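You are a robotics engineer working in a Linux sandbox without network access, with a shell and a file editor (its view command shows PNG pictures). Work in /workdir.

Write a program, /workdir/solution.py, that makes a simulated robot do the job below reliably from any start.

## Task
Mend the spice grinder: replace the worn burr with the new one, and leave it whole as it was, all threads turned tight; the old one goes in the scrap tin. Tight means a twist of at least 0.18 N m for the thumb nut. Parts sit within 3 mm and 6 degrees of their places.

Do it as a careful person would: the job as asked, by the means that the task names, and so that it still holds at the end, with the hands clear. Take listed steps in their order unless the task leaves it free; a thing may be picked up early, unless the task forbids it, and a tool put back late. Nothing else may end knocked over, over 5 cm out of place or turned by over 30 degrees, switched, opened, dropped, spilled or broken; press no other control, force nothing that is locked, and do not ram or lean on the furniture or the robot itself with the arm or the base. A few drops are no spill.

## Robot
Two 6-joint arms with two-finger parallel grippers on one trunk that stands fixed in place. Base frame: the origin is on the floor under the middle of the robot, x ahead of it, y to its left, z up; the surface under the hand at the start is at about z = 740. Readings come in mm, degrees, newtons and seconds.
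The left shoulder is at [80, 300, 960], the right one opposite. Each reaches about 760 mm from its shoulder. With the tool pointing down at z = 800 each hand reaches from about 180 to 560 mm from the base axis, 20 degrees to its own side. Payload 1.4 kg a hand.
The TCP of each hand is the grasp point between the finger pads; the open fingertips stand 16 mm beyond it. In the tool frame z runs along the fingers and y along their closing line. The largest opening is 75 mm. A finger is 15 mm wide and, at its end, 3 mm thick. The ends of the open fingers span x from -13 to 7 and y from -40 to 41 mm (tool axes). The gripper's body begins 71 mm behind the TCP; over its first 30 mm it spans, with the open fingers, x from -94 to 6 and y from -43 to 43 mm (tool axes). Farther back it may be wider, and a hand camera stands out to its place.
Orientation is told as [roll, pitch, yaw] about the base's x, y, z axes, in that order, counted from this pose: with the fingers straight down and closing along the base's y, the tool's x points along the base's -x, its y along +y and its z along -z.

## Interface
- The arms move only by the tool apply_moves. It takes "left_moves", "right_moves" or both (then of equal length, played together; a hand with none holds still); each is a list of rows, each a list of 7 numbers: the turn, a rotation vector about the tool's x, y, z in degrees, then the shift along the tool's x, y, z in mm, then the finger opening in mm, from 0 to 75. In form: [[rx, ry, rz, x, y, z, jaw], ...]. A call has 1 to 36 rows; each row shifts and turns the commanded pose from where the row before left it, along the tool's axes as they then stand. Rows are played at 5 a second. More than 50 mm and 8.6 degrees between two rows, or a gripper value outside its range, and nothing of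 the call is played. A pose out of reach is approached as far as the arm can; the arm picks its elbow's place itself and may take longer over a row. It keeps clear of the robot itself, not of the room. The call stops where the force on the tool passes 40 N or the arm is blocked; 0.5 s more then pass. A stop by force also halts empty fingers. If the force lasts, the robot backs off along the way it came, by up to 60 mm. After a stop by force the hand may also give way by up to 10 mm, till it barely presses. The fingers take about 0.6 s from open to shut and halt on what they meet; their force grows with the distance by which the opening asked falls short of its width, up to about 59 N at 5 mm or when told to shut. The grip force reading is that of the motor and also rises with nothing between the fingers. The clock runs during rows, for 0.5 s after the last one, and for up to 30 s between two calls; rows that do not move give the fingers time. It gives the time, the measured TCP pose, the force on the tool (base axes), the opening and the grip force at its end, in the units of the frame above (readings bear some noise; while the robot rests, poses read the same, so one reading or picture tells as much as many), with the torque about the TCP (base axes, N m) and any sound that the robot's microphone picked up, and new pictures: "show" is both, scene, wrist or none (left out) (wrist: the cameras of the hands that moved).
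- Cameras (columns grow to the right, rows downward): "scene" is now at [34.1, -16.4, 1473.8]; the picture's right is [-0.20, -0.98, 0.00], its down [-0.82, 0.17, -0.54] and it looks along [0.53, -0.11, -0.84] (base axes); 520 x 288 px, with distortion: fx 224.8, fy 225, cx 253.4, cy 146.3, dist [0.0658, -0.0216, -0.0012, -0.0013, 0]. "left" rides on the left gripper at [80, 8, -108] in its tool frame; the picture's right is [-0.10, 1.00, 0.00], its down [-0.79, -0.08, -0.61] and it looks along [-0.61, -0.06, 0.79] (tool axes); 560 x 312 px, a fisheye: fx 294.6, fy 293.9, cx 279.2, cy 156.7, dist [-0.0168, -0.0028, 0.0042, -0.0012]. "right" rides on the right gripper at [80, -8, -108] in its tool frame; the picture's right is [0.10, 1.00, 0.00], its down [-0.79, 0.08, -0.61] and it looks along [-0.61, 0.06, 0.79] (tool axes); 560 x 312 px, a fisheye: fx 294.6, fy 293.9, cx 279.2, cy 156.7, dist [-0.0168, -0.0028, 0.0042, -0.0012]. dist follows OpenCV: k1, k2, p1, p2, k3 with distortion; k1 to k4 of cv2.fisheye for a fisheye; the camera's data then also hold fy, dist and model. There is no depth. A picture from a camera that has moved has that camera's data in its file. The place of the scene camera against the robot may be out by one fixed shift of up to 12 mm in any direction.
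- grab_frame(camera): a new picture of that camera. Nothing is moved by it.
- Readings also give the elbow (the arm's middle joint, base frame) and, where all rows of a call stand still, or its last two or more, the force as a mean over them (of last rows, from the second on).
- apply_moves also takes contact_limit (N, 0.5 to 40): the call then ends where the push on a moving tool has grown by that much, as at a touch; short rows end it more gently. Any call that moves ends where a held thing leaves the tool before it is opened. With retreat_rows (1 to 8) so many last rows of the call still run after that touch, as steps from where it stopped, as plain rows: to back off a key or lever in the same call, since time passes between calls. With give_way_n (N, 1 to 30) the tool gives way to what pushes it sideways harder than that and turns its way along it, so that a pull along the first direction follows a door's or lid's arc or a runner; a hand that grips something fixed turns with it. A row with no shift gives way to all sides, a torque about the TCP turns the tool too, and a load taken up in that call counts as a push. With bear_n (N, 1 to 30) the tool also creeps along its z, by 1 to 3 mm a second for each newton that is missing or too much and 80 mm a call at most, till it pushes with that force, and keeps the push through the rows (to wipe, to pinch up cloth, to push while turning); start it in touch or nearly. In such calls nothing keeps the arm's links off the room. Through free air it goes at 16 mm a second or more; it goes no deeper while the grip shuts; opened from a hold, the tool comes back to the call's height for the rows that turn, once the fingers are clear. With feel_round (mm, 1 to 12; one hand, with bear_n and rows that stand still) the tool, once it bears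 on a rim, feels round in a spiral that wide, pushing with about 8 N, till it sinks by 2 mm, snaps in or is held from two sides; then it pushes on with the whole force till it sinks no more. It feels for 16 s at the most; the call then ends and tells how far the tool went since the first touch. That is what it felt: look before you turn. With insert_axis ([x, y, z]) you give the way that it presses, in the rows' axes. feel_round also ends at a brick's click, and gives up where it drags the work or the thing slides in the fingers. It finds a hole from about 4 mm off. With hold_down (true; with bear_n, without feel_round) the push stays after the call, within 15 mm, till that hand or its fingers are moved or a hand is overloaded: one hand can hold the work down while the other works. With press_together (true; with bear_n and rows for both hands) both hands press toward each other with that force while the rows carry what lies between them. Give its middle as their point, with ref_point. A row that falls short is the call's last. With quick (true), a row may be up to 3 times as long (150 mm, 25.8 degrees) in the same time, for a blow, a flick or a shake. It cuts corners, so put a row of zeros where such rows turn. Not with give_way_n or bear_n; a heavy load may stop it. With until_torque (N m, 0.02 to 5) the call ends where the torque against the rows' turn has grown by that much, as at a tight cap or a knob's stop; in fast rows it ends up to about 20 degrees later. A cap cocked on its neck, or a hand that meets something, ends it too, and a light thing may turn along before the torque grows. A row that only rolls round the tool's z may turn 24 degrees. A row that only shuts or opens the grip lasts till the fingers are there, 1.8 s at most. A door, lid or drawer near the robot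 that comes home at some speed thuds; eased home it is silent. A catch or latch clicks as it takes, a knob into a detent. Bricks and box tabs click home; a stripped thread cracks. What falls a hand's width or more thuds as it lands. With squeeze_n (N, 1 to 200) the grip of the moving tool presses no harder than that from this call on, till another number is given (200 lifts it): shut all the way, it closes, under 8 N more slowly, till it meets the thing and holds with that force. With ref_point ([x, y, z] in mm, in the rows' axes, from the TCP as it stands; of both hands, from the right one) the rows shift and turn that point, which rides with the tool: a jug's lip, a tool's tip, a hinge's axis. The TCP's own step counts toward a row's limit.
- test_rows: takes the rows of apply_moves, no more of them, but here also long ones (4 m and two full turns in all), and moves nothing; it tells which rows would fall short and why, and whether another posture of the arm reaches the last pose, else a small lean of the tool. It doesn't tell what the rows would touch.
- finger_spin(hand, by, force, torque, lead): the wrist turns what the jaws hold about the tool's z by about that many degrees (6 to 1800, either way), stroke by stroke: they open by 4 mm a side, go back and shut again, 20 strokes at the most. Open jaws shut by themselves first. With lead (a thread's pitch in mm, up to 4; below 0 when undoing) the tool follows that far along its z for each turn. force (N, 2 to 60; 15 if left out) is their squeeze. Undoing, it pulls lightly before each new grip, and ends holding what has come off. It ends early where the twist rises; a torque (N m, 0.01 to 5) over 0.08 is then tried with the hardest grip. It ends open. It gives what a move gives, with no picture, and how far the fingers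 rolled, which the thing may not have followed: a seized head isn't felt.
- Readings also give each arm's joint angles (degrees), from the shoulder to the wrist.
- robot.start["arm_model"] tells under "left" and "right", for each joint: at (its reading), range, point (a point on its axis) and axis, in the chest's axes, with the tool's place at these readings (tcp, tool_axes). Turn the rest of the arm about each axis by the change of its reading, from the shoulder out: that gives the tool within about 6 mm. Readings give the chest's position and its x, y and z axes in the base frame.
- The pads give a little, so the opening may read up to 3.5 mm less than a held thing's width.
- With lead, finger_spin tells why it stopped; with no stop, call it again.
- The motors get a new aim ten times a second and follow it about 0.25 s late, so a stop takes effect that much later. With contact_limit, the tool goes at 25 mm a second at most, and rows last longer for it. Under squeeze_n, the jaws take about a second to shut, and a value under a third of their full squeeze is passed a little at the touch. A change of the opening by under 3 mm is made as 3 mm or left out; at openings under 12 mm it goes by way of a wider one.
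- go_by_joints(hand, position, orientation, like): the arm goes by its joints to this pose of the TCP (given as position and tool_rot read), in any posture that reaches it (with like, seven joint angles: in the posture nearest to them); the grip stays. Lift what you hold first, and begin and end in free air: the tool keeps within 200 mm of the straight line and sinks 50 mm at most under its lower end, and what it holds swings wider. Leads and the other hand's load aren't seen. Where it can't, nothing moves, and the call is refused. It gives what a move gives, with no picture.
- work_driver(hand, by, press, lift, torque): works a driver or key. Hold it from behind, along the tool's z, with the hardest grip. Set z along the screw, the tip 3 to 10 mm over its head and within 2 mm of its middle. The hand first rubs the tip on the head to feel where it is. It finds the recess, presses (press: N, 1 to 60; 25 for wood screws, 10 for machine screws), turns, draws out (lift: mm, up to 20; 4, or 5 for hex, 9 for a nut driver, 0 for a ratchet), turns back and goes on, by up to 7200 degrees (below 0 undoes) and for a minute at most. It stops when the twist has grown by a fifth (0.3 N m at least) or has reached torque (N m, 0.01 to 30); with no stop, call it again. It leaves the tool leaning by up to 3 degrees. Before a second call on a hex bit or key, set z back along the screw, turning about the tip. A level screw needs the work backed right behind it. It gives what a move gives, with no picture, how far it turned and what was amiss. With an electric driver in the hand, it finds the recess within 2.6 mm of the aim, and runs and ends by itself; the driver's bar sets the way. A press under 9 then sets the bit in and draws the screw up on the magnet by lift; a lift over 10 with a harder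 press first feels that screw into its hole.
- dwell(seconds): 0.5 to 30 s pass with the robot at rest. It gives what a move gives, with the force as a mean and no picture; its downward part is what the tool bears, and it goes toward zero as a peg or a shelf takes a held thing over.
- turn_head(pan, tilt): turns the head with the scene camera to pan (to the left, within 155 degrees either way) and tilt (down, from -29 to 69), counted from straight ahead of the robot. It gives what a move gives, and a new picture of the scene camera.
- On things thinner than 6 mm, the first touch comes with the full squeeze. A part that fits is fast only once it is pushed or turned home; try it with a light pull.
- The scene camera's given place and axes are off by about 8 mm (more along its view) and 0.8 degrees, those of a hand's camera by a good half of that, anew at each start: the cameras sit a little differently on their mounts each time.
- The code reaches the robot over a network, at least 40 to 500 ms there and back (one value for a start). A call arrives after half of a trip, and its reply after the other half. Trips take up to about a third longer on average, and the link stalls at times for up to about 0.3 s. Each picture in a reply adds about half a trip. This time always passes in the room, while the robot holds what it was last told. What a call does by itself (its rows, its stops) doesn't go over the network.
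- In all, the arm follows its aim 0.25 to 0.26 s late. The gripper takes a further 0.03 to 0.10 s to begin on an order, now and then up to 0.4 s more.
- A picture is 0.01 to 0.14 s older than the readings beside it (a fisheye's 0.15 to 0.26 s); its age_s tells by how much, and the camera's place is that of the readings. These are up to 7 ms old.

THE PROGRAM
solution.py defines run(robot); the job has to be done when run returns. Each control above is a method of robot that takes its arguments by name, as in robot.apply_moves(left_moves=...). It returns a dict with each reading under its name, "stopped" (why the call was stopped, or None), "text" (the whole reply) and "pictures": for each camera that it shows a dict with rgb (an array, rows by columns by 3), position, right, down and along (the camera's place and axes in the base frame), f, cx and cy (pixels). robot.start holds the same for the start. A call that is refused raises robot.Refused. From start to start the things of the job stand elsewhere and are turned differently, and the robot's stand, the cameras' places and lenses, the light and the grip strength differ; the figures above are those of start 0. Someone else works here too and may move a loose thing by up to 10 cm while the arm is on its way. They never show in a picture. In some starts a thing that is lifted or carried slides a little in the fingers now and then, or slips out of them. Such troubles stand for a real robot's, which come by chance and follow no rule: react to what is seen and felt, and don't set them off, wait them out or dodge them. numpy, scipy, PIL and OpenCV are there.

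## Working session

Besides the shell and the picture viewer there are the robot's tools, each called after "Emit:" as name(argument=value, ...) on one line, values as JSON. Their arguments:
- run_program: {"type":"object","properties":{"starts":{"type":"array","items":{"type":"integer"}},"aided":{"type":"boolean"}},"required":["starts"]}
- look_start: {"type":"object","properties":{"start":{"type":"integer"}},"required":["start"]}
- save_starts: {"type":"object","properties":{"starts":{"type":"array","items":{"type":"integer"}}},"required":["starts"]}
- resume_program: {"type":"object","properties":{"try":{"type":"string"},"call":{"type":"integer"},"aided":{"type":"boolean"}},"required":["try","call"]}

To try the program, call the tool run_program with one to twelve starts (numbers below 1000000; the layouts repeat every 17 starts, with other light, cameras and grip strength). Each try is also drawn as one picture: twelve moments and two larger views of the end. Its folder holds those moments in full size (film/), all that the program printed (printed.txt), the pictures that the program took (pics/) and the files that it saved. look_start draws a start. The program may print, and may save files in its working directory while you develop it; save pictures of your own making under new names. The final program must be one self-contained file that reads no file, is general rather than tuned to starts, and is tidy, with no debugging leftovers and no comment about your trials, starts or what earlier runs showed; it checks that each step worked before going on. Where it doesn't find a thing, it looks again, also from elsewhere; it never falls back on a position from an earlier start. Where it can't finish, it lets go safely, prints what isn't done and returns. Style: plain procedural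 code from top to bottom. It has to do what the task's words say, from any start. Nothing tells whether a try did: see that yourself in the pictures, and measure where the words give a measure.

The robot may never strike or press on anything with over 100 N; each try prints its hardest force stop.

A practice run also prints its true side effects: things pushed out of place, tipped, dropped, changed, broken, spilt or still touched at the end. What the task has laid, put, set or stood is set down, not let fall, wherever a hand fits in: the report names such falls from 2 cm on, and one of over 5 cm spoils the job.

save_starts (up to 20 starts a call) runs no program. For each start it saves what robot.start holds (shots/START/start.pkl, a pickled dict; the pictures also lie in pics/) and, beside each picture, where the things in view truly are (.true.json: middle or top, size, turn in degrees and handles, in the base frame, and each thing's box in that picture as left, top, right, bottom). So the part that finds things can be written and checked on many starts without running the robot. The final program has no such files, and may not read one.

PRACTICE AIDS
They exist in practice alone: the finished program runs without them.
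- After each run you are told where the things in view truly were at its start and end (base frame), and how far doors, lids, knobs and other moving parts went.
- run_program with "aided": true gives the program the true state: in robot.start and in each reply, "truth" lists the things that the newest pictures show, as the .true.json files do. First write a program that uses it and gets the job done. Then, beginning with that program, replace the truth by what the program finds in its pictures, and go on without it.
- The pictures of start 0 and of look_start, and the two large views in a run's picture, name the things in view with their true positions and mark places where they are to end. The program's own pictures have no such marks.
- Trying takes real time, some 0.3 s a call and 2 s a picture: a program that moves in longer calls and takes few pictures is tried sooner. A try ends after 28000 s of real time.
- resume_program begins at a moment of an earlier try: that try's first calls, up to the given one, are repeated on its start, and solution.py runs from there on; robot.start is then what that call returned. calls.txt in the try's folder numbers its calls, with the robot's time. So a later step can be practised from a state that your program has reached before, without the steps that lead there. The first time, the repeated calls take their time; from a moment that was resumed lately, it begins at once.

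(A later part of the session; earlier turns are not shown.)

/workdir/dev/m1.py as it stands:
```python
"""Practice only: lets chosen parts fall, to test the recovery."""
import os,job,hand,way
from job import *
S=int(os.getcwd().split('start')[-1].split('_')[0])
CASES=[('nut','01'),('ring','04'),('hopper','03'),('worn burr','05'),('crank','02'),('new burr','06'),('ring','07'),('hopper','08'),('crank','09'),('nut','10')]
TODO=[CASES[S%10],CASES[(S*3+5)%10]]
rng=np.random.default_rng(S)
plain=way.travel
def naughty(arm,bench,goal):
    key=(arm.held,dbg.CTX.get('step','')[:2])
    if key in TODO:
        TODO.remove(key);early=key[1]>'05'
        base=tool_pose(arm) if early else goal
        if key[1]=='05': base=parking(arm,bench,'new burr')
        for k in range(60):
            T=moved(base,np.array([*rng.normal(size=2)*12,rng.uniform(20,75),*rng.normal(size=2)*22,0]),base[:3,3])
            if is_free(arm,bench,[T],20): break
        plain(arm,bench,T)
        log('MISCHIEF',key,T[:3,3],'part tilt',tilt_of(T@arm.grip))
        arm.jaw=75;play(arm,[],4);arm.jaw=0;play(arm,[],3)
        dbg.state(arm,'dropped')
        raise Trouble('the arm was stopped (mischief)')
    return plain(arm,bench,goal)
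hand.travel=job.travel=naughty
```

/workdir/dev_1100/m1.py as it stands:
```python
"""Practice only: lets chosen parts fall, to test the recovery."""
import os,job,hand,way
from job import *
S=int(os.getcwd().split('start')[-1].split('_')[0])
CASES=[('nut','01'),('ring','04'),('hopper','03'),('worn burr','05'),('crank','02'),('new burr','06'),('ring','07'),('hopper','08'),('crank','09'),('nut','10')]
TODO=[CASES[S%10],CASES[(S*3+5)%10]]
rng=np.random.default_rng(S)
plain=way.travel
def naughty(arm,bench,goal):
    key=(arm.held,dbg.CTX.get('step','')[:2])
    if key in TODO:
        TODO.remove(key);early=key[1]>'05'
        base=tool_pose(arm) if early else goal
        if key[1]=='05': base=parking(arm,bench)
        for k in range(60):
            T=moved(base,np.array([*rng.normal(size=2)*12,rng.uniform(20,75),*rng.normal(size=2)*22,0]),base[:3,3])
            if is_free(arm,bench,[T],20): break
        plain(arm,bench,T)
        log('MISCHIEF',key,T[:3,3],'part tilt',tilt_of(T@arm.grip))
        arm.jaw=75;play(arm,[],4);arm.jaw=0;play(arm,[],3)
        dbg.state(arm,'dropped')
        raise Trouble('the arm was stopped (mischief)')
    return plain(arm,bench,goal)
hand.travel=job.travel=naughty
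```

```bash
cd /workdir; ls dev; wc -l dev/{vis,arm,parts,find,way,see,hand,job,m1}.py; cat solution.py
```

```text
__pycache__
arm.py
ba.py
build.py
c1.py
c2.py
c3.py
c4.py
c5.py
c6.py
c7.py
c8.py
cr.py
crop.py
dbg.py
dry.py
dry2.py
dry3.py
dry4.py
e1.py
e2.py
e3.py
e4.py
e_tmp.py
ed.py
f1.py
f2.py
fin.py
find.py
fing.pkl
fing0.py
fing1.py
fing2.py
fing3.py
fing_b.pkl
g1.pkl
g1.py
g2.pkl
g2.py
g3.py
g4.py
g5.py
h1.py
h2.py
h3.py
h4.py
h5.py
h6.py
hand.py
head.txt
job.py
k1.py
k2.py
k3.py
k4.py
k5.py
lib0.py
lib1.py
m1.py
mdl.py
mos.py
n1.py
n2.py
n3.py
n4.py
n5.py
old
ov.py
parts.py
r1.py
see.py
t1.py
t2.py
u1.py
use.sh
vis.py
way.py
x1.py
x2.py
x3.py
x4.py
x5.py
x6.py
x7.py
x8.py
  289 dev/vis.py
  172 dev/arm.py
  109 dev/parts.py
  134 dev/find.py
  135 dev/way.py
  306 dev/see.py
  301 dev/hand.py
  391 dev/job.py
   24 dev/m1.py
 1861 total
import sys
sys.path.insert(0,"/workdir/dev")
from m1 import run
```

```bash
cd /workdir/dev; cat job.py
```

```text
from hand import *

THREAD_PITCH = 1.0
TIGHT = 0.24


def swing(arm, tool, axis, angle, rise=0.0, **options):
    """Swings the hand from that pose round an upright axis, rising that much on the way. Gives the pose at the end."""
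    poses = [moved(tool, k * np.array([0, 0, rise, 0, 0, angle]), axis) for k in np.linspace(0, 1, int(abs(angle) / 7.5) + 2)[1:]]
    follow(arm, poses, **options)
    return poses[-1]


def nut_pose(place, yaw):
    return pad_at(apply(place, HOLDS["nut"][0][0]), LEAN["nut"], yaw)


def stroke_range(arm, bench):
    """The two directions between which the hand can swing round the nut."""
    seat = seat_pose(bench.grinder, "nut")
    toward = bearing(arm, seat[:3, 3])
    ends = [max(a for a in range(0, 86, 5) if a == 0 or reachable(arm, raised(nut_pose(seat, toward + way * a), 28), 8))
            for way in (-1, 1)]
    return toward - ends[0], toward + ends[1]


def reach_nut(arm, bench, yaw):
    """Brings the open fingers round the nut. Gives its height over its seat."""
    arm.jaw = 47
    travel(arm, bench, raised(nut_pose(seat_pose(bench.grinder, "nut"), yaw), 30))
    seat, off = see_on_shaft(arm, bench, "nut", 3)
    move(arm, raised(nut_pose(seat, yaw), off[2] + 8))
    move(arm, raised(nut_pose(seat, yaw), off[2]))
    return off[2]


def grip_nut(arm, bench, yaw, height, squeeze):
    """Looks at the nut between the open fingers and grips it. Gives its pose and its height over its seat."""
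    seat, off = see_on_shaft(arm, bench, "nut", height)
    place = raised(seat, off[2])
    settle(arm, nut_pose(place, yaw), 1.2)
    close_on(arm, "nut", place, HOLDS["nut"][0][1], squeeze)
    return place, off[2]


def comes_off(arm, bench, tool, height):
    """Pulls lightly at the nut, and lifts it off if it follows."""
    for lift in (8, 15):
        move(arm, raised(tool, lift), 2, free=False)
        if see_on_shaft(arm, bench, "nut", height + 4)[1][2] > height + 4:
            bench.fitted.remove("nut")
            move(arm, raised(tool, 24), 4, free=False)
            check_held(arm)
            return True
    move(arm, raised(tool, 3), 3, rest=1, free=False)
    return False


def unscrew(arm, bench):
    """Turns the nut up its thread, stroke by stroke, and with a light pull near the end, until it comes away."""
    first, last = stroke_range(arm, bench)
    height, heights, rise = reach_nut(arm, bench, first), [], THREAD_PITCH * (last - first) / 360
    while len(heights) * rise < 10:
        place, height = grip_nut(arm, bench, first, height, SQUEEZE)
        height += rise
        heights.append(height)
        pull = 4 if height > 5.5 or (len(heights) > 3 and height < heights[-4] + rise) else 0
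        tool = raised(swing(arm, nut_pose(place, first), place[:3, 3], last - first, rise + pull, rest=1, free=False), -pull)
        dbg.state(arm, "undo %d" % len(heights))
        if pull and comes_off(arm, bench, tool, height):
            return
        let_go(arm)
        swing(arm, tool, place[:3, 3], first - last, rest=4)
    raise Trouble("the nut does not come off")


def get_hold(arm, bench, name):
    """Sees to it that the part is in the fingers."""
    if arm.held is None and name == "nut" and name in bench.fitted:
        unscrew(arm, bench)
    elif arm.held is None:
        take(arm, bench, name)


def pouring_way(arm, bench):
    """Poses that turn the held hopper from upright to mouth down, low over a clear place of the table."""
    spots = [p for cost, p in sorted(parking_spots(arm, bench, "new burr"), key=lambda spot: -spot[1][0])]
    for steepest, margin, side, p in product((-78, -66, -54), (14, 6), (-90, -105, -75, 90, 105, 75), spots):
        way = [lowered(arm, tool_at(p, pitch, bearing(arm, p) + side), TABLE + margin + 1) for pitch in range(steepest, 31, 12)]
        if is_free(arm, bench, way, margin):
            log("  pouring", way[0][:3, 3], steepest, margin, side)
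            return way[::-1]
    raise Trouble("there is no room to empty the hopper")


def pour_out_nut(arm, bench):
    """Tips the held hopper out with a shake, and sets it down away from where the nut has gone."""
    way = pouring_way(arm, bench)
    travel(arm, bench, raised(way[0], 25))
    shake = [way[-1] @ frame([0, y, z]) for y, z in ((6, 6), (-6, -6)) * 4]
    follow(arm, [T for A, B in zip(way, way[1:]) for T in line(A, B, 12, 4)] + shake + way[-1:], 8, False)
    follow(arm, [raised(T, 25) for T in way[::-1]], free=False)
    bench.places["nut"], bench.nut_in_hopper = frame([*way[-1][:2, 3], TABLE]), False
    bench.lost.append("nut")
    set_down(arm, bench, "nut")
    forget(bench, "nut")


def park(arm, bench, name):
    """Takes a part off the shaft and sets it on the table."""
    if name == "nut" and bench.nut_in_hopper:
        return
    get_hold(arm, bench, name)
    if name == "hopper" and bench.nut_in_hopper:
        pour_out_nut(arm, bench)
    else:
        set_down(arm, bench)


def tin_pose(arm, bench):
    """The tool's pose that has the held part inside the tin, as low over its floor as the arm reaches."""
    tin, options = bench.places["tin"], []
    own, others = apply(arm.grip, part_skin(arm.held)), things(bench, ["tin"])
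    walls = [(SHAPE["tin"][1:], tin)]
    for pitch in range(30, 67, 3):
        for short in (0, 8, 14, 20, 26):
            tool = facing(arm, tin[:3, 3], pitch, 0, 7 + short, 0)
            tool = lowered(arm, tool, TABLE + 4.5)
            if reachable(arm, tool, 3):
                drop, stretch = apply(tool, own)[:, 2].min() - TABLE, max(38 - readings_for(arm, tool)[2], 0)
                options.append((drop + 0.2 * short + 0.2 * abs(pitch - lean_of(arm.grip)) + 0.8 * stretch, pitch, short, tool))
    for cost, pitch, short, tool in sorted(options, key=lambda option: option[0]):
        poses = [raised(tool, z) for z in (0, 15, 45)]
        if (all(reachable(arm, T, 3) for T in poses) and room(hand_points(arm), poses[2], others) > 8
                and all(clearance(apply(T, np.vstack([own, hand_skin(round(arm.span + 10))])), walls + others) > 3 for T in poses)):
            log("  tin", pitch, short, "drop %.1f" % (apply(tool, own)[:, 2].min() - TABLE - 4), tool[:3, 3], "elbow", readings_for(arm, tool)[2])
            return tool
    raise Trouble("the tin is out of reach", "tin")


def see_tin(arm, bench):
    """Looks at the tin from before it, and gives that view."""
    stances = [(pitch, 0, back, 80) for back in (70, 110, 150, 200) for pitch in (25, 35)]
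    views = look_from(arm, bench, [facing(arm, bench.places["tin"][:3, 3], *stance) for stance in stances])
    if not views:
        raise Trouble("the tin is out of sight", "tin")
    bench.places["tin"] = on_table(see_part(bench, "tin", views[0], 0.4))
    return views[0]


def scrap(arm, bench, name):
    """Lays a part on the floor of the tin."""
    if in_tin(bench, name):
        return
    get_hold(arm, bench, name)
    see_tin(arm, bench)
    travel(arm, bench, raised(tin_pose(arm, bench), 45))
    bench.places["tin"] = on_table(see_part(bench, "tin", check_held(arm), 0.3))
    laid = release(arm, bench, tin_pose(arm, bench), 10)
    bench.places[name], fit = recognise(bench, name, [see_tin(arm, bench)], middle(name, laid))
    if fit < 0.25 or not in_tin(bench, name):
        raise Trouble("the %s does not show in the tin" % name, name)


def fitting_pose(arm, bench):
    """The held part's pose in its seat as the hand can bring it there, or None if the grip does not suit."""
    name, seat = arm.held, seat_pose(bench.grinder, arm.held)
    if not suits(name, lean_of(arm.grip)) or abs(arm.grip[1, 2]) > 0.2 or np.linalg.norm(apply(inv(arm.grip), PAD)[:2]) > 9:
        return None
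    side = wrapped(yaw_of(seat @ inv(arm.grip)) - bearing(arm, seat[:3, 3]))
    as_it_was = [angle for angle in ((0, 120, 240) if name == "hopper" else (0,)) if name == "crank" or abs(wrapped(side + angle)) < 62]
    for angle in as_it_was + [other - side for other in (0, -25, 25, -50, 50) if name != "crank"]:
        place = seat @ frame(R=turn("z", angle))
        if all(reachable(arm, raised(place @ inv(arm.grip), z), 3) for z in (0, SHAFT_TOP + 17 - SEAT[name])):
            return place
    return None


def hover(arm, bench, seat):
    """Holds the part just over the tip of the shaft, on its axis. Gives the seat as it shows from there."""
    name = arm.held
    above, tolerance = SHAFT_TOP + 3 - SEAT[name], 0.9 if name in ("crank", "nut") else 1.4
    travel(arm, bench, raised(seat @ inv(arm.grip), above + 14))
    for _ in range(5):
        tip = apply(see_grinder(arm, bench, check_held(arm)), [0, 0, SHAFT_TOP])
        seat = frame(tip - [0, 0, SHAFT_TOP - SEAT[name]], seat[:3, :3])
        miss = gap(tool_pose(arm) @ arm.grip, raised(seat, above))
        log("  hover", miss)
        if np.linalg.norm(miss[:2]) < tolerance and abs(miss[2]) < 2.5:
            break
        settle(arm, raised(seat @ inv(arm.grip), above), 0.7 * tolerance, arm.grip[:3, 3])
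    return seat


def sink(arm, bench, seat, end):
    """Lowers the held part on the shaft to that height over its seat. Where it is caught, it is eased and tried a little aside.

    The arm bends at a light touch unseen by its readings, so the close fits are judged by sight."""
    name, top, straight = arm.held, SHAFT_TOP + 3 - SEAT[arm.held], seat @ inv(arm.grip)
    playing, drift = np.array([1, 1, 0, 0, 0, name == "crank"]), np.zeros(6)
    for height in np.linspace(top, end, int((top - end) / 17) + 2)[1:]:
        by_sight, aside = name in ("ring", "crank", "nut") and height < 20, np.zeros(6)
        for k in range(1, 15):
            move(arm, raised(moved(straight, drift + aside, seat[:3, 3]), height - 3), 3, free=not by_sight)
            miss = gap(tool_pose(arm) @ arm.grip, raised(seat, height))
            if by_sight or miss[2] > 2.3:
                shown = frame(seat_pose(see_grinder(arm, bench, check_held(arm)), name)[:3, 3], seat[:3, :3])
                miss = gap(tool_pose(arm) @ arm.grip, raised(shown, height))
                drift += 0.7 * playing * (aside - miss)
            log("  sink", k, round(height, 1), miss, force(arm), drift)
            if miss[2] < (0.65 + 0.07 * k if name == "nut" else 2.3):
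                break
            aside = playing * [*(turn("z", 137.5 * k) @ [0.14 * k + 0.5 * (not by_sight), 0, 0]), 0, 0, 3 * (k % 3 - 1)]
            move(arm, raised(moved(straight, drift + aside, seat[:3, 3]), height + miss[2] + 2.5), 2, rest=1, free=False)
        else:
            raise Trouble("the %s does not go down the shaft" % name)


def put_on(arm, bench, name):
    """Puts a part into its seat on the shaft; the nut onto the end of its thread."""
    for _ in range(7):
        get_hold(arm, bench, name)
        seat = fitting_pose(arm, bench)
        if seat is not None:
            break
        set_down(arm, bench)
        find_lost(arm, bench)
    else:
        raise Trouble("the %s cannot be gripped the right way up" % name)
    seat = hover(arm, bench, seat)
    below = [(grinder_shape(bench), bench.grinder)]
    fingers = apply(frame(seat_pose(bench.grinder, name)[:3, 3], seat[:3, :3]) @ inv(arm.grip), hand_skin(round(arm.width)))
    end = 5.5 if name == "nut" else next((z for z in range(9) if clearance(fingers + [0, 0, z], below) > 0), 9)
    sink(arm, bench, seat, end)
    dbg.state(arm, "down")
    bench.fitted.append(name)
    if name == "nut":
        swing(arm, raised(seat @ inv(arm.grip), end - 2), seat[:3, 3], stroke_range(arm, bench)[0] - yaw_of(tool_pose(arm)), free=False)
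    let_go(arm, 7 if name == "new burr" else 14)
    move(arm, raised(tool_pose(arm), 28), 8)
    seat, off = see_on_shaft(arm, bench, name, end * (name == "nut"))
    dbg.state(arm, "fitted")
    if name != "nut" and off[2] > 2.5:
        bench.fitted.remove(name)
        bench.places[name] = moved(seat, off, seat[:3, 3])
        raise Trouble("the %s is not down in its seat" % name)


def twist(arm, axis):
    """The torque that the hand feels about an upright axis."""
    lever = (tool_pose(arm)[:3, 3] - axis) / 1000
    return arm.reply[arm.hand + "_ft_torque"][2] + np.cross(lever, force(arm))[2]


def screw_on(arm, bench, name):
    """Runs the nut down its thread and turns it tight, in small steps once the twist rises above that of free turning."""
    for step, part in ((park, "crank"), (park, "hopper"), (put_on, "hopper"), (put_on, "crank")) * bench.nut_in_hopper:
        persist(arm, bench, step, part)
    if "crank" not in bench.fitted or bench.nut_in_hopper:
        raise Trouble("the nut could not be got out of the hopper")
    if name not in bench.fitted:
        put_on(arm, bench, name)
    last, first = stroke_range(arm, bench)
    height, heights, idle, squeeze = reach_nut(arm, bench, first), [], [], 28
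    while len(heights) < 5 or height < heights[-5] - 0.5 or (height < 1 and squeeze < 55 and len(heights) < 40):
        place, height = grip_nut(arm, bench, first, height, squeeze)
        heights.append(height)
        tool, left, net, firm = nut_pose(place, first), first - last, 0, 0
        while left > 3:
            step = min(left, 90 if height > 1.2 else 20 if net < 0.07 else 7)
            tool = swing(arm, tool, place[:3, 3], -step, -THREAD_PITCH * step / 360, rest=2, free=False)
            left -= step
            if height > 1.2:
                idle.append(twist(arm, place[:3, 3]))
            net = twist(arm, place[:3, 3]) - (np.median(idle) if idle else 0.1)
            firm = firm + 1 if net > TIGHT and height < 1.2 else 0
            dbg.state(arm, "screw %d left %d net %.2f" % (len(heights), left, net))
            if firm == 2 or (firm and net > TIGHT + 0.08):
                let_go(arm)
                move(arm, raised(tool, 35), 8)
                return
        squeeze += 8 * (net > 0.12 and left < 4 and height < 0.3)
        let_go(arm)
        swing(arm, tool, place[:3, 3], first - last, rest=4)
    if height > 1:
        unscrew(arm, bench)
    raise Trouble("the nut does not turn tight")


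def straighten(arm, bench, name):
    """Turns the crank back by its knob where the nut has dragged it round within its play."""
    knob, width = HOLDS[name][-1]
    seat = seat_pose(bench.grinder, name)
    grip = inv(pad_at(apply(seat, knob), 30, bearing(arm, apply(seat, knob)))) @ seat
    arm.jaw = 50
    travel(arm, bench, raised(seat @ inv(grip), 25))
    seat, off = see_on_shaft(arm, bench, name)
    if abs(off[5]) < 2.5:
        return
    place = seat @ frame(R=turn("z", off[5]))
    move(arm, raised(place @ inv(grip), 6))
    settle(arm, place @ inv(grip), 1.2)
    close_on(arm, name, place, width, 15)
    tool, pulled = tool_pose(arm), 0
    while abs(off[5]) > 1.5 and pulled < 20:
        tool, pulled = swing(arm, tool, seat[:3, 3], -np.clip(off[5], -4, 4), free=False), pulled + min(abs(off[5]), 4)
        seat, off = see_on_shaft(arm, bench, name)
        dbg.state(arm, "pulled %.0f" % pulled)
    move(arm, tool_pose(arm), rest=1, free=False)
    let_go(arm, 22)
    move(arm, raised(tool_pose(arm), 35), 8)
    if abs(see_on_shaft(arm, bench, name)[1][5]) > 4:
        raise Trouble("the crank stays askew")


def rest_pose(arm):
    """A pose high over the table; for the left hand one that is out of the right arm's way."""
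    angle = bearing(arm, tool_pose(arm)[:3, 3]) if arm.hand == "right" else 30
    return tool_at(polar(arm, 300, angle, 1010), 15, angle)


def rise(arm, bench, name):
    """Goes straight up from the start, clear of all that may stand on the table, and then to the pose of rest."""
    start = tool_pose(arm)
    poses = [start]
    for z in np.arange(start[2, 3] + 20, 1010, 20):
        leaning = [tool_at([*start[:2, 3], z], pitch, yaw_of(start)) for pitch in range(0, 60, 3)]
        poses += [T for T in leaning if reachable(arm, T, 3)][:1]
    follow(arm, poses[1:] + by_joints(arm, poses[-1], rest_pose(arm)), 4)


def get_ready(arm, bench, name):
    rise(arm, bench, name)
    find_camera_mount(arm)
    bench.lost = ["grinder", "tin", "board", "new burr"]


def persist(arm, bench, step, name):
    """Does a step. After a mishap it backs off, looks for what has gone astray and tries again."""
    for attempt in range(7):
        try:
            if attempt:
                back_off(arm, bench)
            find_lost(arm, bench)
            step(arm, bench, name)
            return True
        except Trouble as trouble:
            print("%s: %s" % (name, trouble.args[0]))
            log("TROUBLE", arm.reply["t"], trouble.args)
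            for thing in trouble.args[1:]:
                forget(bench, thing)
        except (arm.robot.Refused, ArithmeticError, LookupError, TypeError, ValueError, cv2.error) as error:
            print("%s: %r" % (name, error))
            dbg.error()
    return False


STEPS = [(get_ready, "camera", "set up the hand's camera"),
         (park, "nut", "unscrew the nut"), (park, "crank", "take off the crank"),
         (park, "hopper", "take off the hopper"), (park, "ring", "take off the ring"),
         (scrap, "worn burr", "put the worn burr in the tin"), (put_on, "new burr", "fit the new burr"),
         (put_on, "ring", "fit the ring"), (put_on, "hopper", "fit the hopper"), (put_on, "crank", "fit the crank"),
         (screw_on, "nut", "turn the nut tight"), (straighten, "crank", "set the crank straight")]


def withdraw(arm, bench, name):
    """Sets down what is still held, and draws the hand back."""
    if arm.held:
        set_down(arm, bench)
    arm.jaw = 75
    travel(arm, bench, rest_pose(arm))


def run(robot):
    robot = dbg.Counting(robot)
    arm = new_arm(robot, "right")
    bench = SimpleNamespace(grinder=None, fitted=["worn burr", "ring", "hopper", "crank", "nut"], places={}, lost=[],
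                            nut_in_hopper=False)
    persist(new_arm(robot, "left"), bench, rise, "left hand")
    work(arm, bench, list(STEPS))


def work(arm, bench, steps):
    while steps:
        dbg.step("%02d %s" % (len(STEPS) - len(steps), steps[0][1]), arm, bench)
        if not persist(arm, bench, *steps[0][:2]):
            break
        steps.pop(0)
    bench.lost = []
    persist(arm, bench, withdraw, "hand")
    print("Not done: " + "; ".join(step[2] for step in steps) if steps else "The grinder is mended.")
```

```bash
cd /workdir/dev; cat hand.py
```

```text
from see import *
from itertools import product

SQUEEZE = 35
PITCHES = np.array([-40, -32, -24, -16, -8, 0, 10, 20, 30, 38, 46])
# How far the fingers lean against a part's axis on the shaft, so that the shaft's tip stays clear of the palm.
LEAN = {"nut": 30, "crank": 30, "hopper": 30, "ring": 45, "worn burr": 45, "new burr": 45}
# Where a part can be gripped, the best first: a point in its own frame, and its width there.
BURR_HOLDS = [((0, 0, 11.5), 32), ((0, 0, 14.3), 32), ((0, 0, 7), 32)]
HOLDS = {"nut": [((0, 0, 10.6), 25), ((0, 0, 13), 25), ((0, 0, 8), 25)],
         "crank": [((0, 0, 14.4), 21.6), ((0, 0, 16), 21.6), ((0, 0, 4), 21.6), ((68.5, 0, 27), 22.5)],
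         "hopper": [((0, 0, 62), 19), ((0, 0, 14), 53.7)],
         "ring": [((0, 0, 18), 45)], "worn burr": BURR_HOLDS, "new burr": BURR_HOLDS}
# A round part on its side can also be gripped by its ends: its length, and how high over its axis.
END_HOLDS = {"nut": (17, 3), "ring": (29.8, 19), "worn burr": (23.7, 3), "new burr": (23.7, 3)}


def pad_at(p, pitch, yaw):
    """The tool's pose that has the middle of its pads at a point."""
    return tool_at(p, pitch, yaw) @ frame(-PAD)


def lean_of(grip):
    return np.degrees(np.arctan2(-grip[0, 2], -grip[2, 2]))


def suits(name, lean):
    """Whether a part that is held at this lean can go on the shaft."""
    return -6 < wrapped(lean - LEAN[name]) < 12


def holds(arm):
    return abs(arm.width - arm.span) < 3.5


def close_on(arm, name, place, width, squeeze=SQUEEZE):
    grip = inv(tool_pose(arm)) @ place
    arm.jaw, arm.span, arm.empty_bias = 0, width, arm.bias.copy()
    play(arm, [], 1, squeeze_n=squeeze)
    if not holds(arm):
        raise Trouble("the fingers missed the %s" % name, name)
    if abs(grip[1, 3]) < 6:
        grip[1, 3] = 0
    arm.held, arm.grip = name, grip


def let_go(arm, spare=14):
    """Opens the fingers by that much, or by less where their backs meet something that they would drag along."""
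    arm.jaw, arm.held, arm.bias = min(75, arm.span + spare), None, arm.empty_bias
    play(arm, [], 2)
    if arm.width < arm.jaw - 2:
        log("  fingers blocked", arm.width, arm.jaw)
        arm.jaw = max(arm.width - 4, arm.span + 4)
        play(arm, [], 2)


def check_held(arm):
    """Makes sure that the part is still in the fingers, and sees how it lies there."""
    if not holds(arm):
        raise Trouble("the %s has left the fingers" % arm.held)
    view = look(arm)
    see_grip(arm, view)
    return view


def forget(bench, name):
    """Marks a thing as one that has to be looked for."""
    for thing in ["board", name] if name == "new burr" else [name]:
        bench.places.pop(thing, None)
        bench.fitted = [part for part in bench.fitted if part != thing]
        bench.lost = [other for other in bench.lost if other != thing] + [thing]


def lift_height(bench, place):
    """How far a part has to go straight up to be clear of what it stands on or in."""
    x, y, z = place[:3, 3] - bench.grinder[:3, 3]
    return max(35, SHAFT_TOP + 12 - z) if np.hypot(x, y) < 25 else 35


def back_off(arm, bench):
    """Gets the hand up into free air after a mishap, with the part if it still holds one that is loose."""
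    play(arm, [], 3)
    if arm.held and not holds(arm):
        forget(bench, arm.held)
    if arm.jaw == 0 and (arm.held is None or arm.held in bench.lost + bench.fitted):
        let_go(arm, 22)
    lift = lift_height(bench, tool_pose(arm) @ arm.grip) if arm.held else 35
    follow(arm, way_out(arm, tool_pose(arm), min(tool_pose(arm)[2, 3] + lift, 1010), 800)[1:], free=False)


def hand_fits(arm, tool, opening, others, heights, margin):
    """Whether the hand can take this pose and those heights above it. The fingers may come nearer to things than the margin."""
    points, poses = hand_skin(opening), [raised(tool, z) for z in heights]
    fingers, body = points[points[:, 2] > -45], points[points[:, 2] <= -45]
    return (all(reachable(arm, T, 4) for T in poses)
            and all(room(fingers, T, others) > 0.5 and room(body, T, others) > margin for T in poses))


def grip_stances(arm, bench, name, place):
    """The ways in which the hand can face a part that lies so: their cost, pitch, yaw and the holds that they allow."""
    toward, on_shaft, stances = bearing(arm, place[:3, 3]), lift_height(bench, place) > 35, []
    for yaw in heading(place[:3, 0]) + np.arange(0, 360, 90) if name == "crank" else toward + np.arange(-110, 111, 5):
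        ahead, skew, up = turn("z", -yaw) @ place[:3, 2]
        cost, tilt = 0.15 * abs(wrapped(yaw - toward)), np.degrees(np.arctan2(ahead, up))
        across, usable = np.sin(np.radians(heading(place[:3, 0]) - yaw)), abs(skew) < 0.14
        if name == "crank":
            cost, usable = cost + 30 * (across * crank_side(arm, bench) < 0.5), (abs(across) < 0.5) == (tilt_of(place) > 135)
        if usable:
            best = wrapped(LEAN[name] - tilt) + np.array([0, 5, 10, -4])
            for pitch in np.unique(np.clip(best if on_shaft else [*best, *PITCHES], PITCHES[0], PITCHES[-1])):
                misfit = abs(wrapped(pitch + tilt - LEAN[name])) + 20 * (not suits(name, pitch + tilt))
                stances.append((cost + 100 * abs(skew) + misfit, pitch, yaw, HOLDS[name]))
        elif name in END_HOLDS and abs(ahead) < 0.14 and abs(skew) > 0.85:
            length, over = END_HOLDS[name]
            stances += [(cost + 250 + abs(pitch - 20), pitch, yaw, [([0, 0, length / 2] + over * place[2, :3], length)]) for pitch in PITCHES]
    return stances


def choose_grip(arm, bench, name, place):
    """The handiest way to grip a part that lies so: its pose in the tool's frame, its width and the opening to come with.

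    Gives None where the hand has no room."""
    lift, others = lift_height(bench, place), things(bench, [name])
    if lift == 35 and clearance(apply(raised(place, 20), part_skin(name)), others) < -4:
        return None
    spares = (12,) if name in bench.fitted and "burr" in name else (22, 12)
    options = [(cost + 4 * rank + 3 * (spare < 22) - margin, pitch, yaw, hold, spare, margin)
               for cost, pitch, yaw, allowed in grip_stances(arm, bench, name, place) for rank, hold in enumerate(allowed)
               for spare in spares for margin in ((5,) if lift > 35 else (5, 16))]
    for cost, pitch, yaw, (point, width), spare, margin in sorted(options, key=lambda option: option[:3]):
        tool, opening = pad_at(apply(place, point), pitch, yaw), min(75, round(width + spare))
        if (hand_fits(arm, tool, opening, others, (0, 14, 28, lift), margin)
                and all(clearance(apply(raised(tool, z), hand_skin(opening)), [(SHAPE[name], place)]) > -3 for z in (0, 14))):
            log("  choose", name, "cost %.0f pitch %.0f side %.0f" % (cost, pitch, wrapped(yaw - bearing(arm, place[:3, 3]))), np.round(point), spare, margin, "lean %.0f" % lean_of(inv(tool) @ place))
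            return inv(tool) @ place, width, opening
    return None


def crank_side(arm, bench):
    """1 where the crank belongs to the left as the arm faces the grinder, -1 where to the right."""
    return np.sign(wrapped(yaw_of(bench.grinder) - bearing(arm, bench.grinder[:3, 3])))


def pose_of(bench, name):
    if name in bench.fitted:
        return seat_pose(bench.grinder, name)
    return upright(bench.places[name]) if tilt_of(bench.places[name]) < 7 else bench.places[name]


def see_place(arm, bench, name, least):
    if name in bench.fitted:
        return seat_pose(see_grinder(arm, bench, look(arm)), name)
    see_part(bench, name, look(arm), least)
    return pose_of(bench, name)


def in_tin(bench, name):
    return name in bench.places and (np.abs(apply(inv(bench.places["tin"]), middle(name, bench.places[name]))) < [46, 36, 45]).all()


def make_room(arm, bench, name):
    """Sets aside the loose part that is most in the way of this one."""
    place = pose_of(bench, name)
    near = {other: apart(T[:3, 3], place[:3, 3]) for other, T in bench.places.items() if other in SEAT and other != name}
    for other in sorted(near, key=near.get):
        without = SimpleNamespace(grinder=bench.grinder, fitted=bench.fitted, places=dict(bench.places))
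        del without.places[other]
        if choose_grip(arm, without, name, place) and choose_grip(arm, bench, other, pose_of(bench, other)):
            take(arm, bench, other)
            set_down(arm, bench, name)
            raise Trouble("the %s had to be set aside" % other, name)
    raise Trouble("the %s lies out of reach" % name, name)


def take(arm, bench, name):
    """Grips a part, wherever it is, and lifts it clear."""
    place = pose_of(bench, name)
    grip, width, arm.jaw = choose_grip(arm, bench, name, place) or make_room(arm, bench, name)
    travel(arm, bench, raised(place @ inv(grip), 28))
    for height, least in ((8, 0.5 if name == "crank" else 0.36), (0, 0.3)):
        place = see_place(arm, bench, name, least)
        move(arm, raised(place @ inv(grip), height))
    settle(arm, place @ inv(grip), 0.8)
    close_on(arm, name, place if name in bench.fitted else see_place(arm, bench, name, 0.25), width)
    dbg.state(arm, "gripped")
    bench.places.pop(name, None)
    bench.fitted = [part for part in bench.fitted if part != name]
    lift = lift_height(bench, place)
    for height in [*np.linspace(0, lift, int(lift / 36) + 2)[1:], lift]:
        move(arm, raised(place @ inv(grip), height), 6, rest=2)
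        log("  lift", gap(tool_pose(arm), raised(place @ inv(grip), height)))
        if gap(tool_pose(arm) @ arm.grip, place)[2] < height - 20:
            move(arm, place @ inv(grip), 6, free=False)
            raise Trouble("the %s does not come up" % name, name)
    check_held(arm)


def parking_spots(arm, bench, shunned):
    """Places on the table with their costs, the best well back from its edge and far from the shunned part."""
    spots, rightmost = [], bearing(arm, bench.places.get("board", bench.grinder)[:3, 3]) - 5
    for angle in np.arange(max(rightmost, -40), 58, 3):
        for radius in range(300, 510, 20):
            p = polar(arm, radius, angle, TABLE)
            away = p - bench.grinder[:3, 3]
            if p[0] > 330 and away[0] < 50 and np.linalg.norm(away) > 125:
                near = max(170 - apart(p, bench.places[shunned][:3, 3]), 0) if shunned in bench.places else 0
                spots.append((4 * (away[1] < 0) + 0.3 * near + 0.1 * max(400 - p[0], 0) - 0.05 * radius, p))
    return spots


def parking_stances(arm, bench):
    """Orientations of the tool, against the arm's bearing, with their costs and whether the held part stands at them.

    A crank that lay upside down is held across its arm, and is rolled over onto its side."""
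    lean, rolls, stances = lean_of(arm.grip) if abs(arm.grip[1, 2]) < 0.5 else 20, (0,), []
    if arm.held == "crank" and abs(arm.grip[1, 0]) < 0.5:
        lean, rolls = wrapped(lean + 180), (-50, 50)
    pitches = np.unique(np.clip([lean, lean - 8, lean + 8, *PITCHES], PITCHES[0], PITCHES[-1]))
    for side, pitch, roll in product((0, 30, -30, 60, -60, 85, -85, 108, -108), pitches, rolls):
        T = frame(R=turn("z", side) @ turn("x", roll)) @ tool_at((0, 0, 0), pitch, 0)
        stands = tilt_of(T @ arm.grip) < 25
        turned = wrapped(heading((T @ arm.grip)[:3, 0]) - 90 * crank_side(arm, bench)) * (arm.held == "crank")
        stances.append((4 * abs(lean - pitch) + 0.2 * abs(side) + abs(turned) * (1 if stands else 0.1), T, stands))
    return stances


def in_the_way(arm, bench, points):
    """Whether something with these points would stand where the hand needs room at the tin or the new burr."""
    for name in ({"new burr"} if in_tin(bench, "worn burr") else {"tin", "new burr"}) & set(bench.places):
        p = bench.places[name][:3, 3]
        ahead, aside, _ = ((points - p) @ turn("z", bearing(arm, p))).T
        if ((ahead > -220) & (ahead < 70) & (np.abs(aside) < 55)).any():
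            return True
    return False


def next_grip(arm, bench, tool, stands):
    """The tool's pose that will get a better grip of the held part once it has been let go at this pose."""
    place, pad = tool @ arm.grip, [*apply(tool, PAD)[:2], TABLE + 14]
    if not stands:
        toward = bearing(arm, place[:3, 3])
        return pad_at(pad, -26, toward + wrapped(2 * (heading(place[:3, 2]) - toward)) / 2)
    if arm.held == "crank":
        return pad_at(apply(place, HOLDS["crank"][0][0]), LEAN["crank"], heading(place[:3, 0]) - 90 * crank_side(arm, bench))
    return tool


def parking(arm, bench, shunned):
    """The tool's pose that puts the held part on a clear place of the table, as upright as the grip allows."""
    own, others = apply(arm.grip, part_skin(arm.held)), things(bench)
    hand, best, chosen = hand_skin(min(75, round(arm.span + 22))), np.inf, None

    def margin(points, T):
        if not all(reachable(arm, raised(T, z), 7) for z in (0, 40)):
            return 0
        return min(45, *(clearance(apply(raised(T, z), points), others) for z in (0, 60)))

    options = product(parking_stances(arm, bench), parking_spots(arm, bench, shunned))
    for (cost, T, stands), (more, p) in sorted(options, key=lambda option: option[0][0] + option[1][0]):
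        if cost + more > best:
            break
        tool = frame(p - [0, 0, apply(T, np.vstack([own, hand]))[:, 2].min()], turn("z", bearing(arm, p))) @ T
        now = 0 if in_the_way(arm, bench, apply(tool, own)) else margin(np.vstack([own, hand]), tool)
        cost += more + 0.6 * (45 - now)
        if now > 10 and cost < best:
            cost += 300 * (margin(hand, next_grip(arm, bench, tool, stands)) <= 10)
            if cost < best:
                best, chosen = cost, tool
    if chosen is None:
        raise Trouble("there is no room on the table for the %s" % arm.held)
    log("  parking", chosen[:3, 3], "cost %.0f tilt %.0f side %.0f" % (best, tilt_of(chosen @ arm.grip), wrapped(yaw_of(chosen) - bearing(arm, chosen[:3, 3]))), "margin %.0f" % margin(np.vstack([own, hand]), chosen))
    return chosen


def lowered(arm, tool, level):
    """The pose at the height where the lowest point of the hand and its load is at that level."""
    return raised(tool, level - apply(tool, hand_points(arm))[:, 2].min())


def release(arm, bench, tool, spare):
    """Lowers the held part to this pose of the tool, lets go and draws the hand up. Gives the part's pose."""
    move(arm, raised(tool, 9))
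    settle(arm, raised(tool, 9), 2)
    move(arm, raised(tool, -2), 2.5, free=False)
    dbg.state(arm, "down")
    name, place = arm.held, tool_pose(arm) @ arm.grip
    bench.places[name] = upright(place) if tilt_of(place) < 15 else place
    let_go(arm, spare)
    move(arm, frame(30 * unit([0, 0, 1] - tool[2, 1] * tool[:3, 1])) @ tool, 8)
    return place


def set_down(arm, bench, shunned="new burr"):
    """Puts the held part on the table. One that may topple there is looked for anew."""
    name, tool = arm.held, parking(arm, bench, shunned)
    travel(arm, bench, raised(tool, 25))
    check_held(arm)
    if tilt_of(release(arm, bench, lowered(arm, tool, TABLE), 20)) < 15:
        see_part(bench, name, look(arm), 0.36)
    else:
        forget(bench, name)
```

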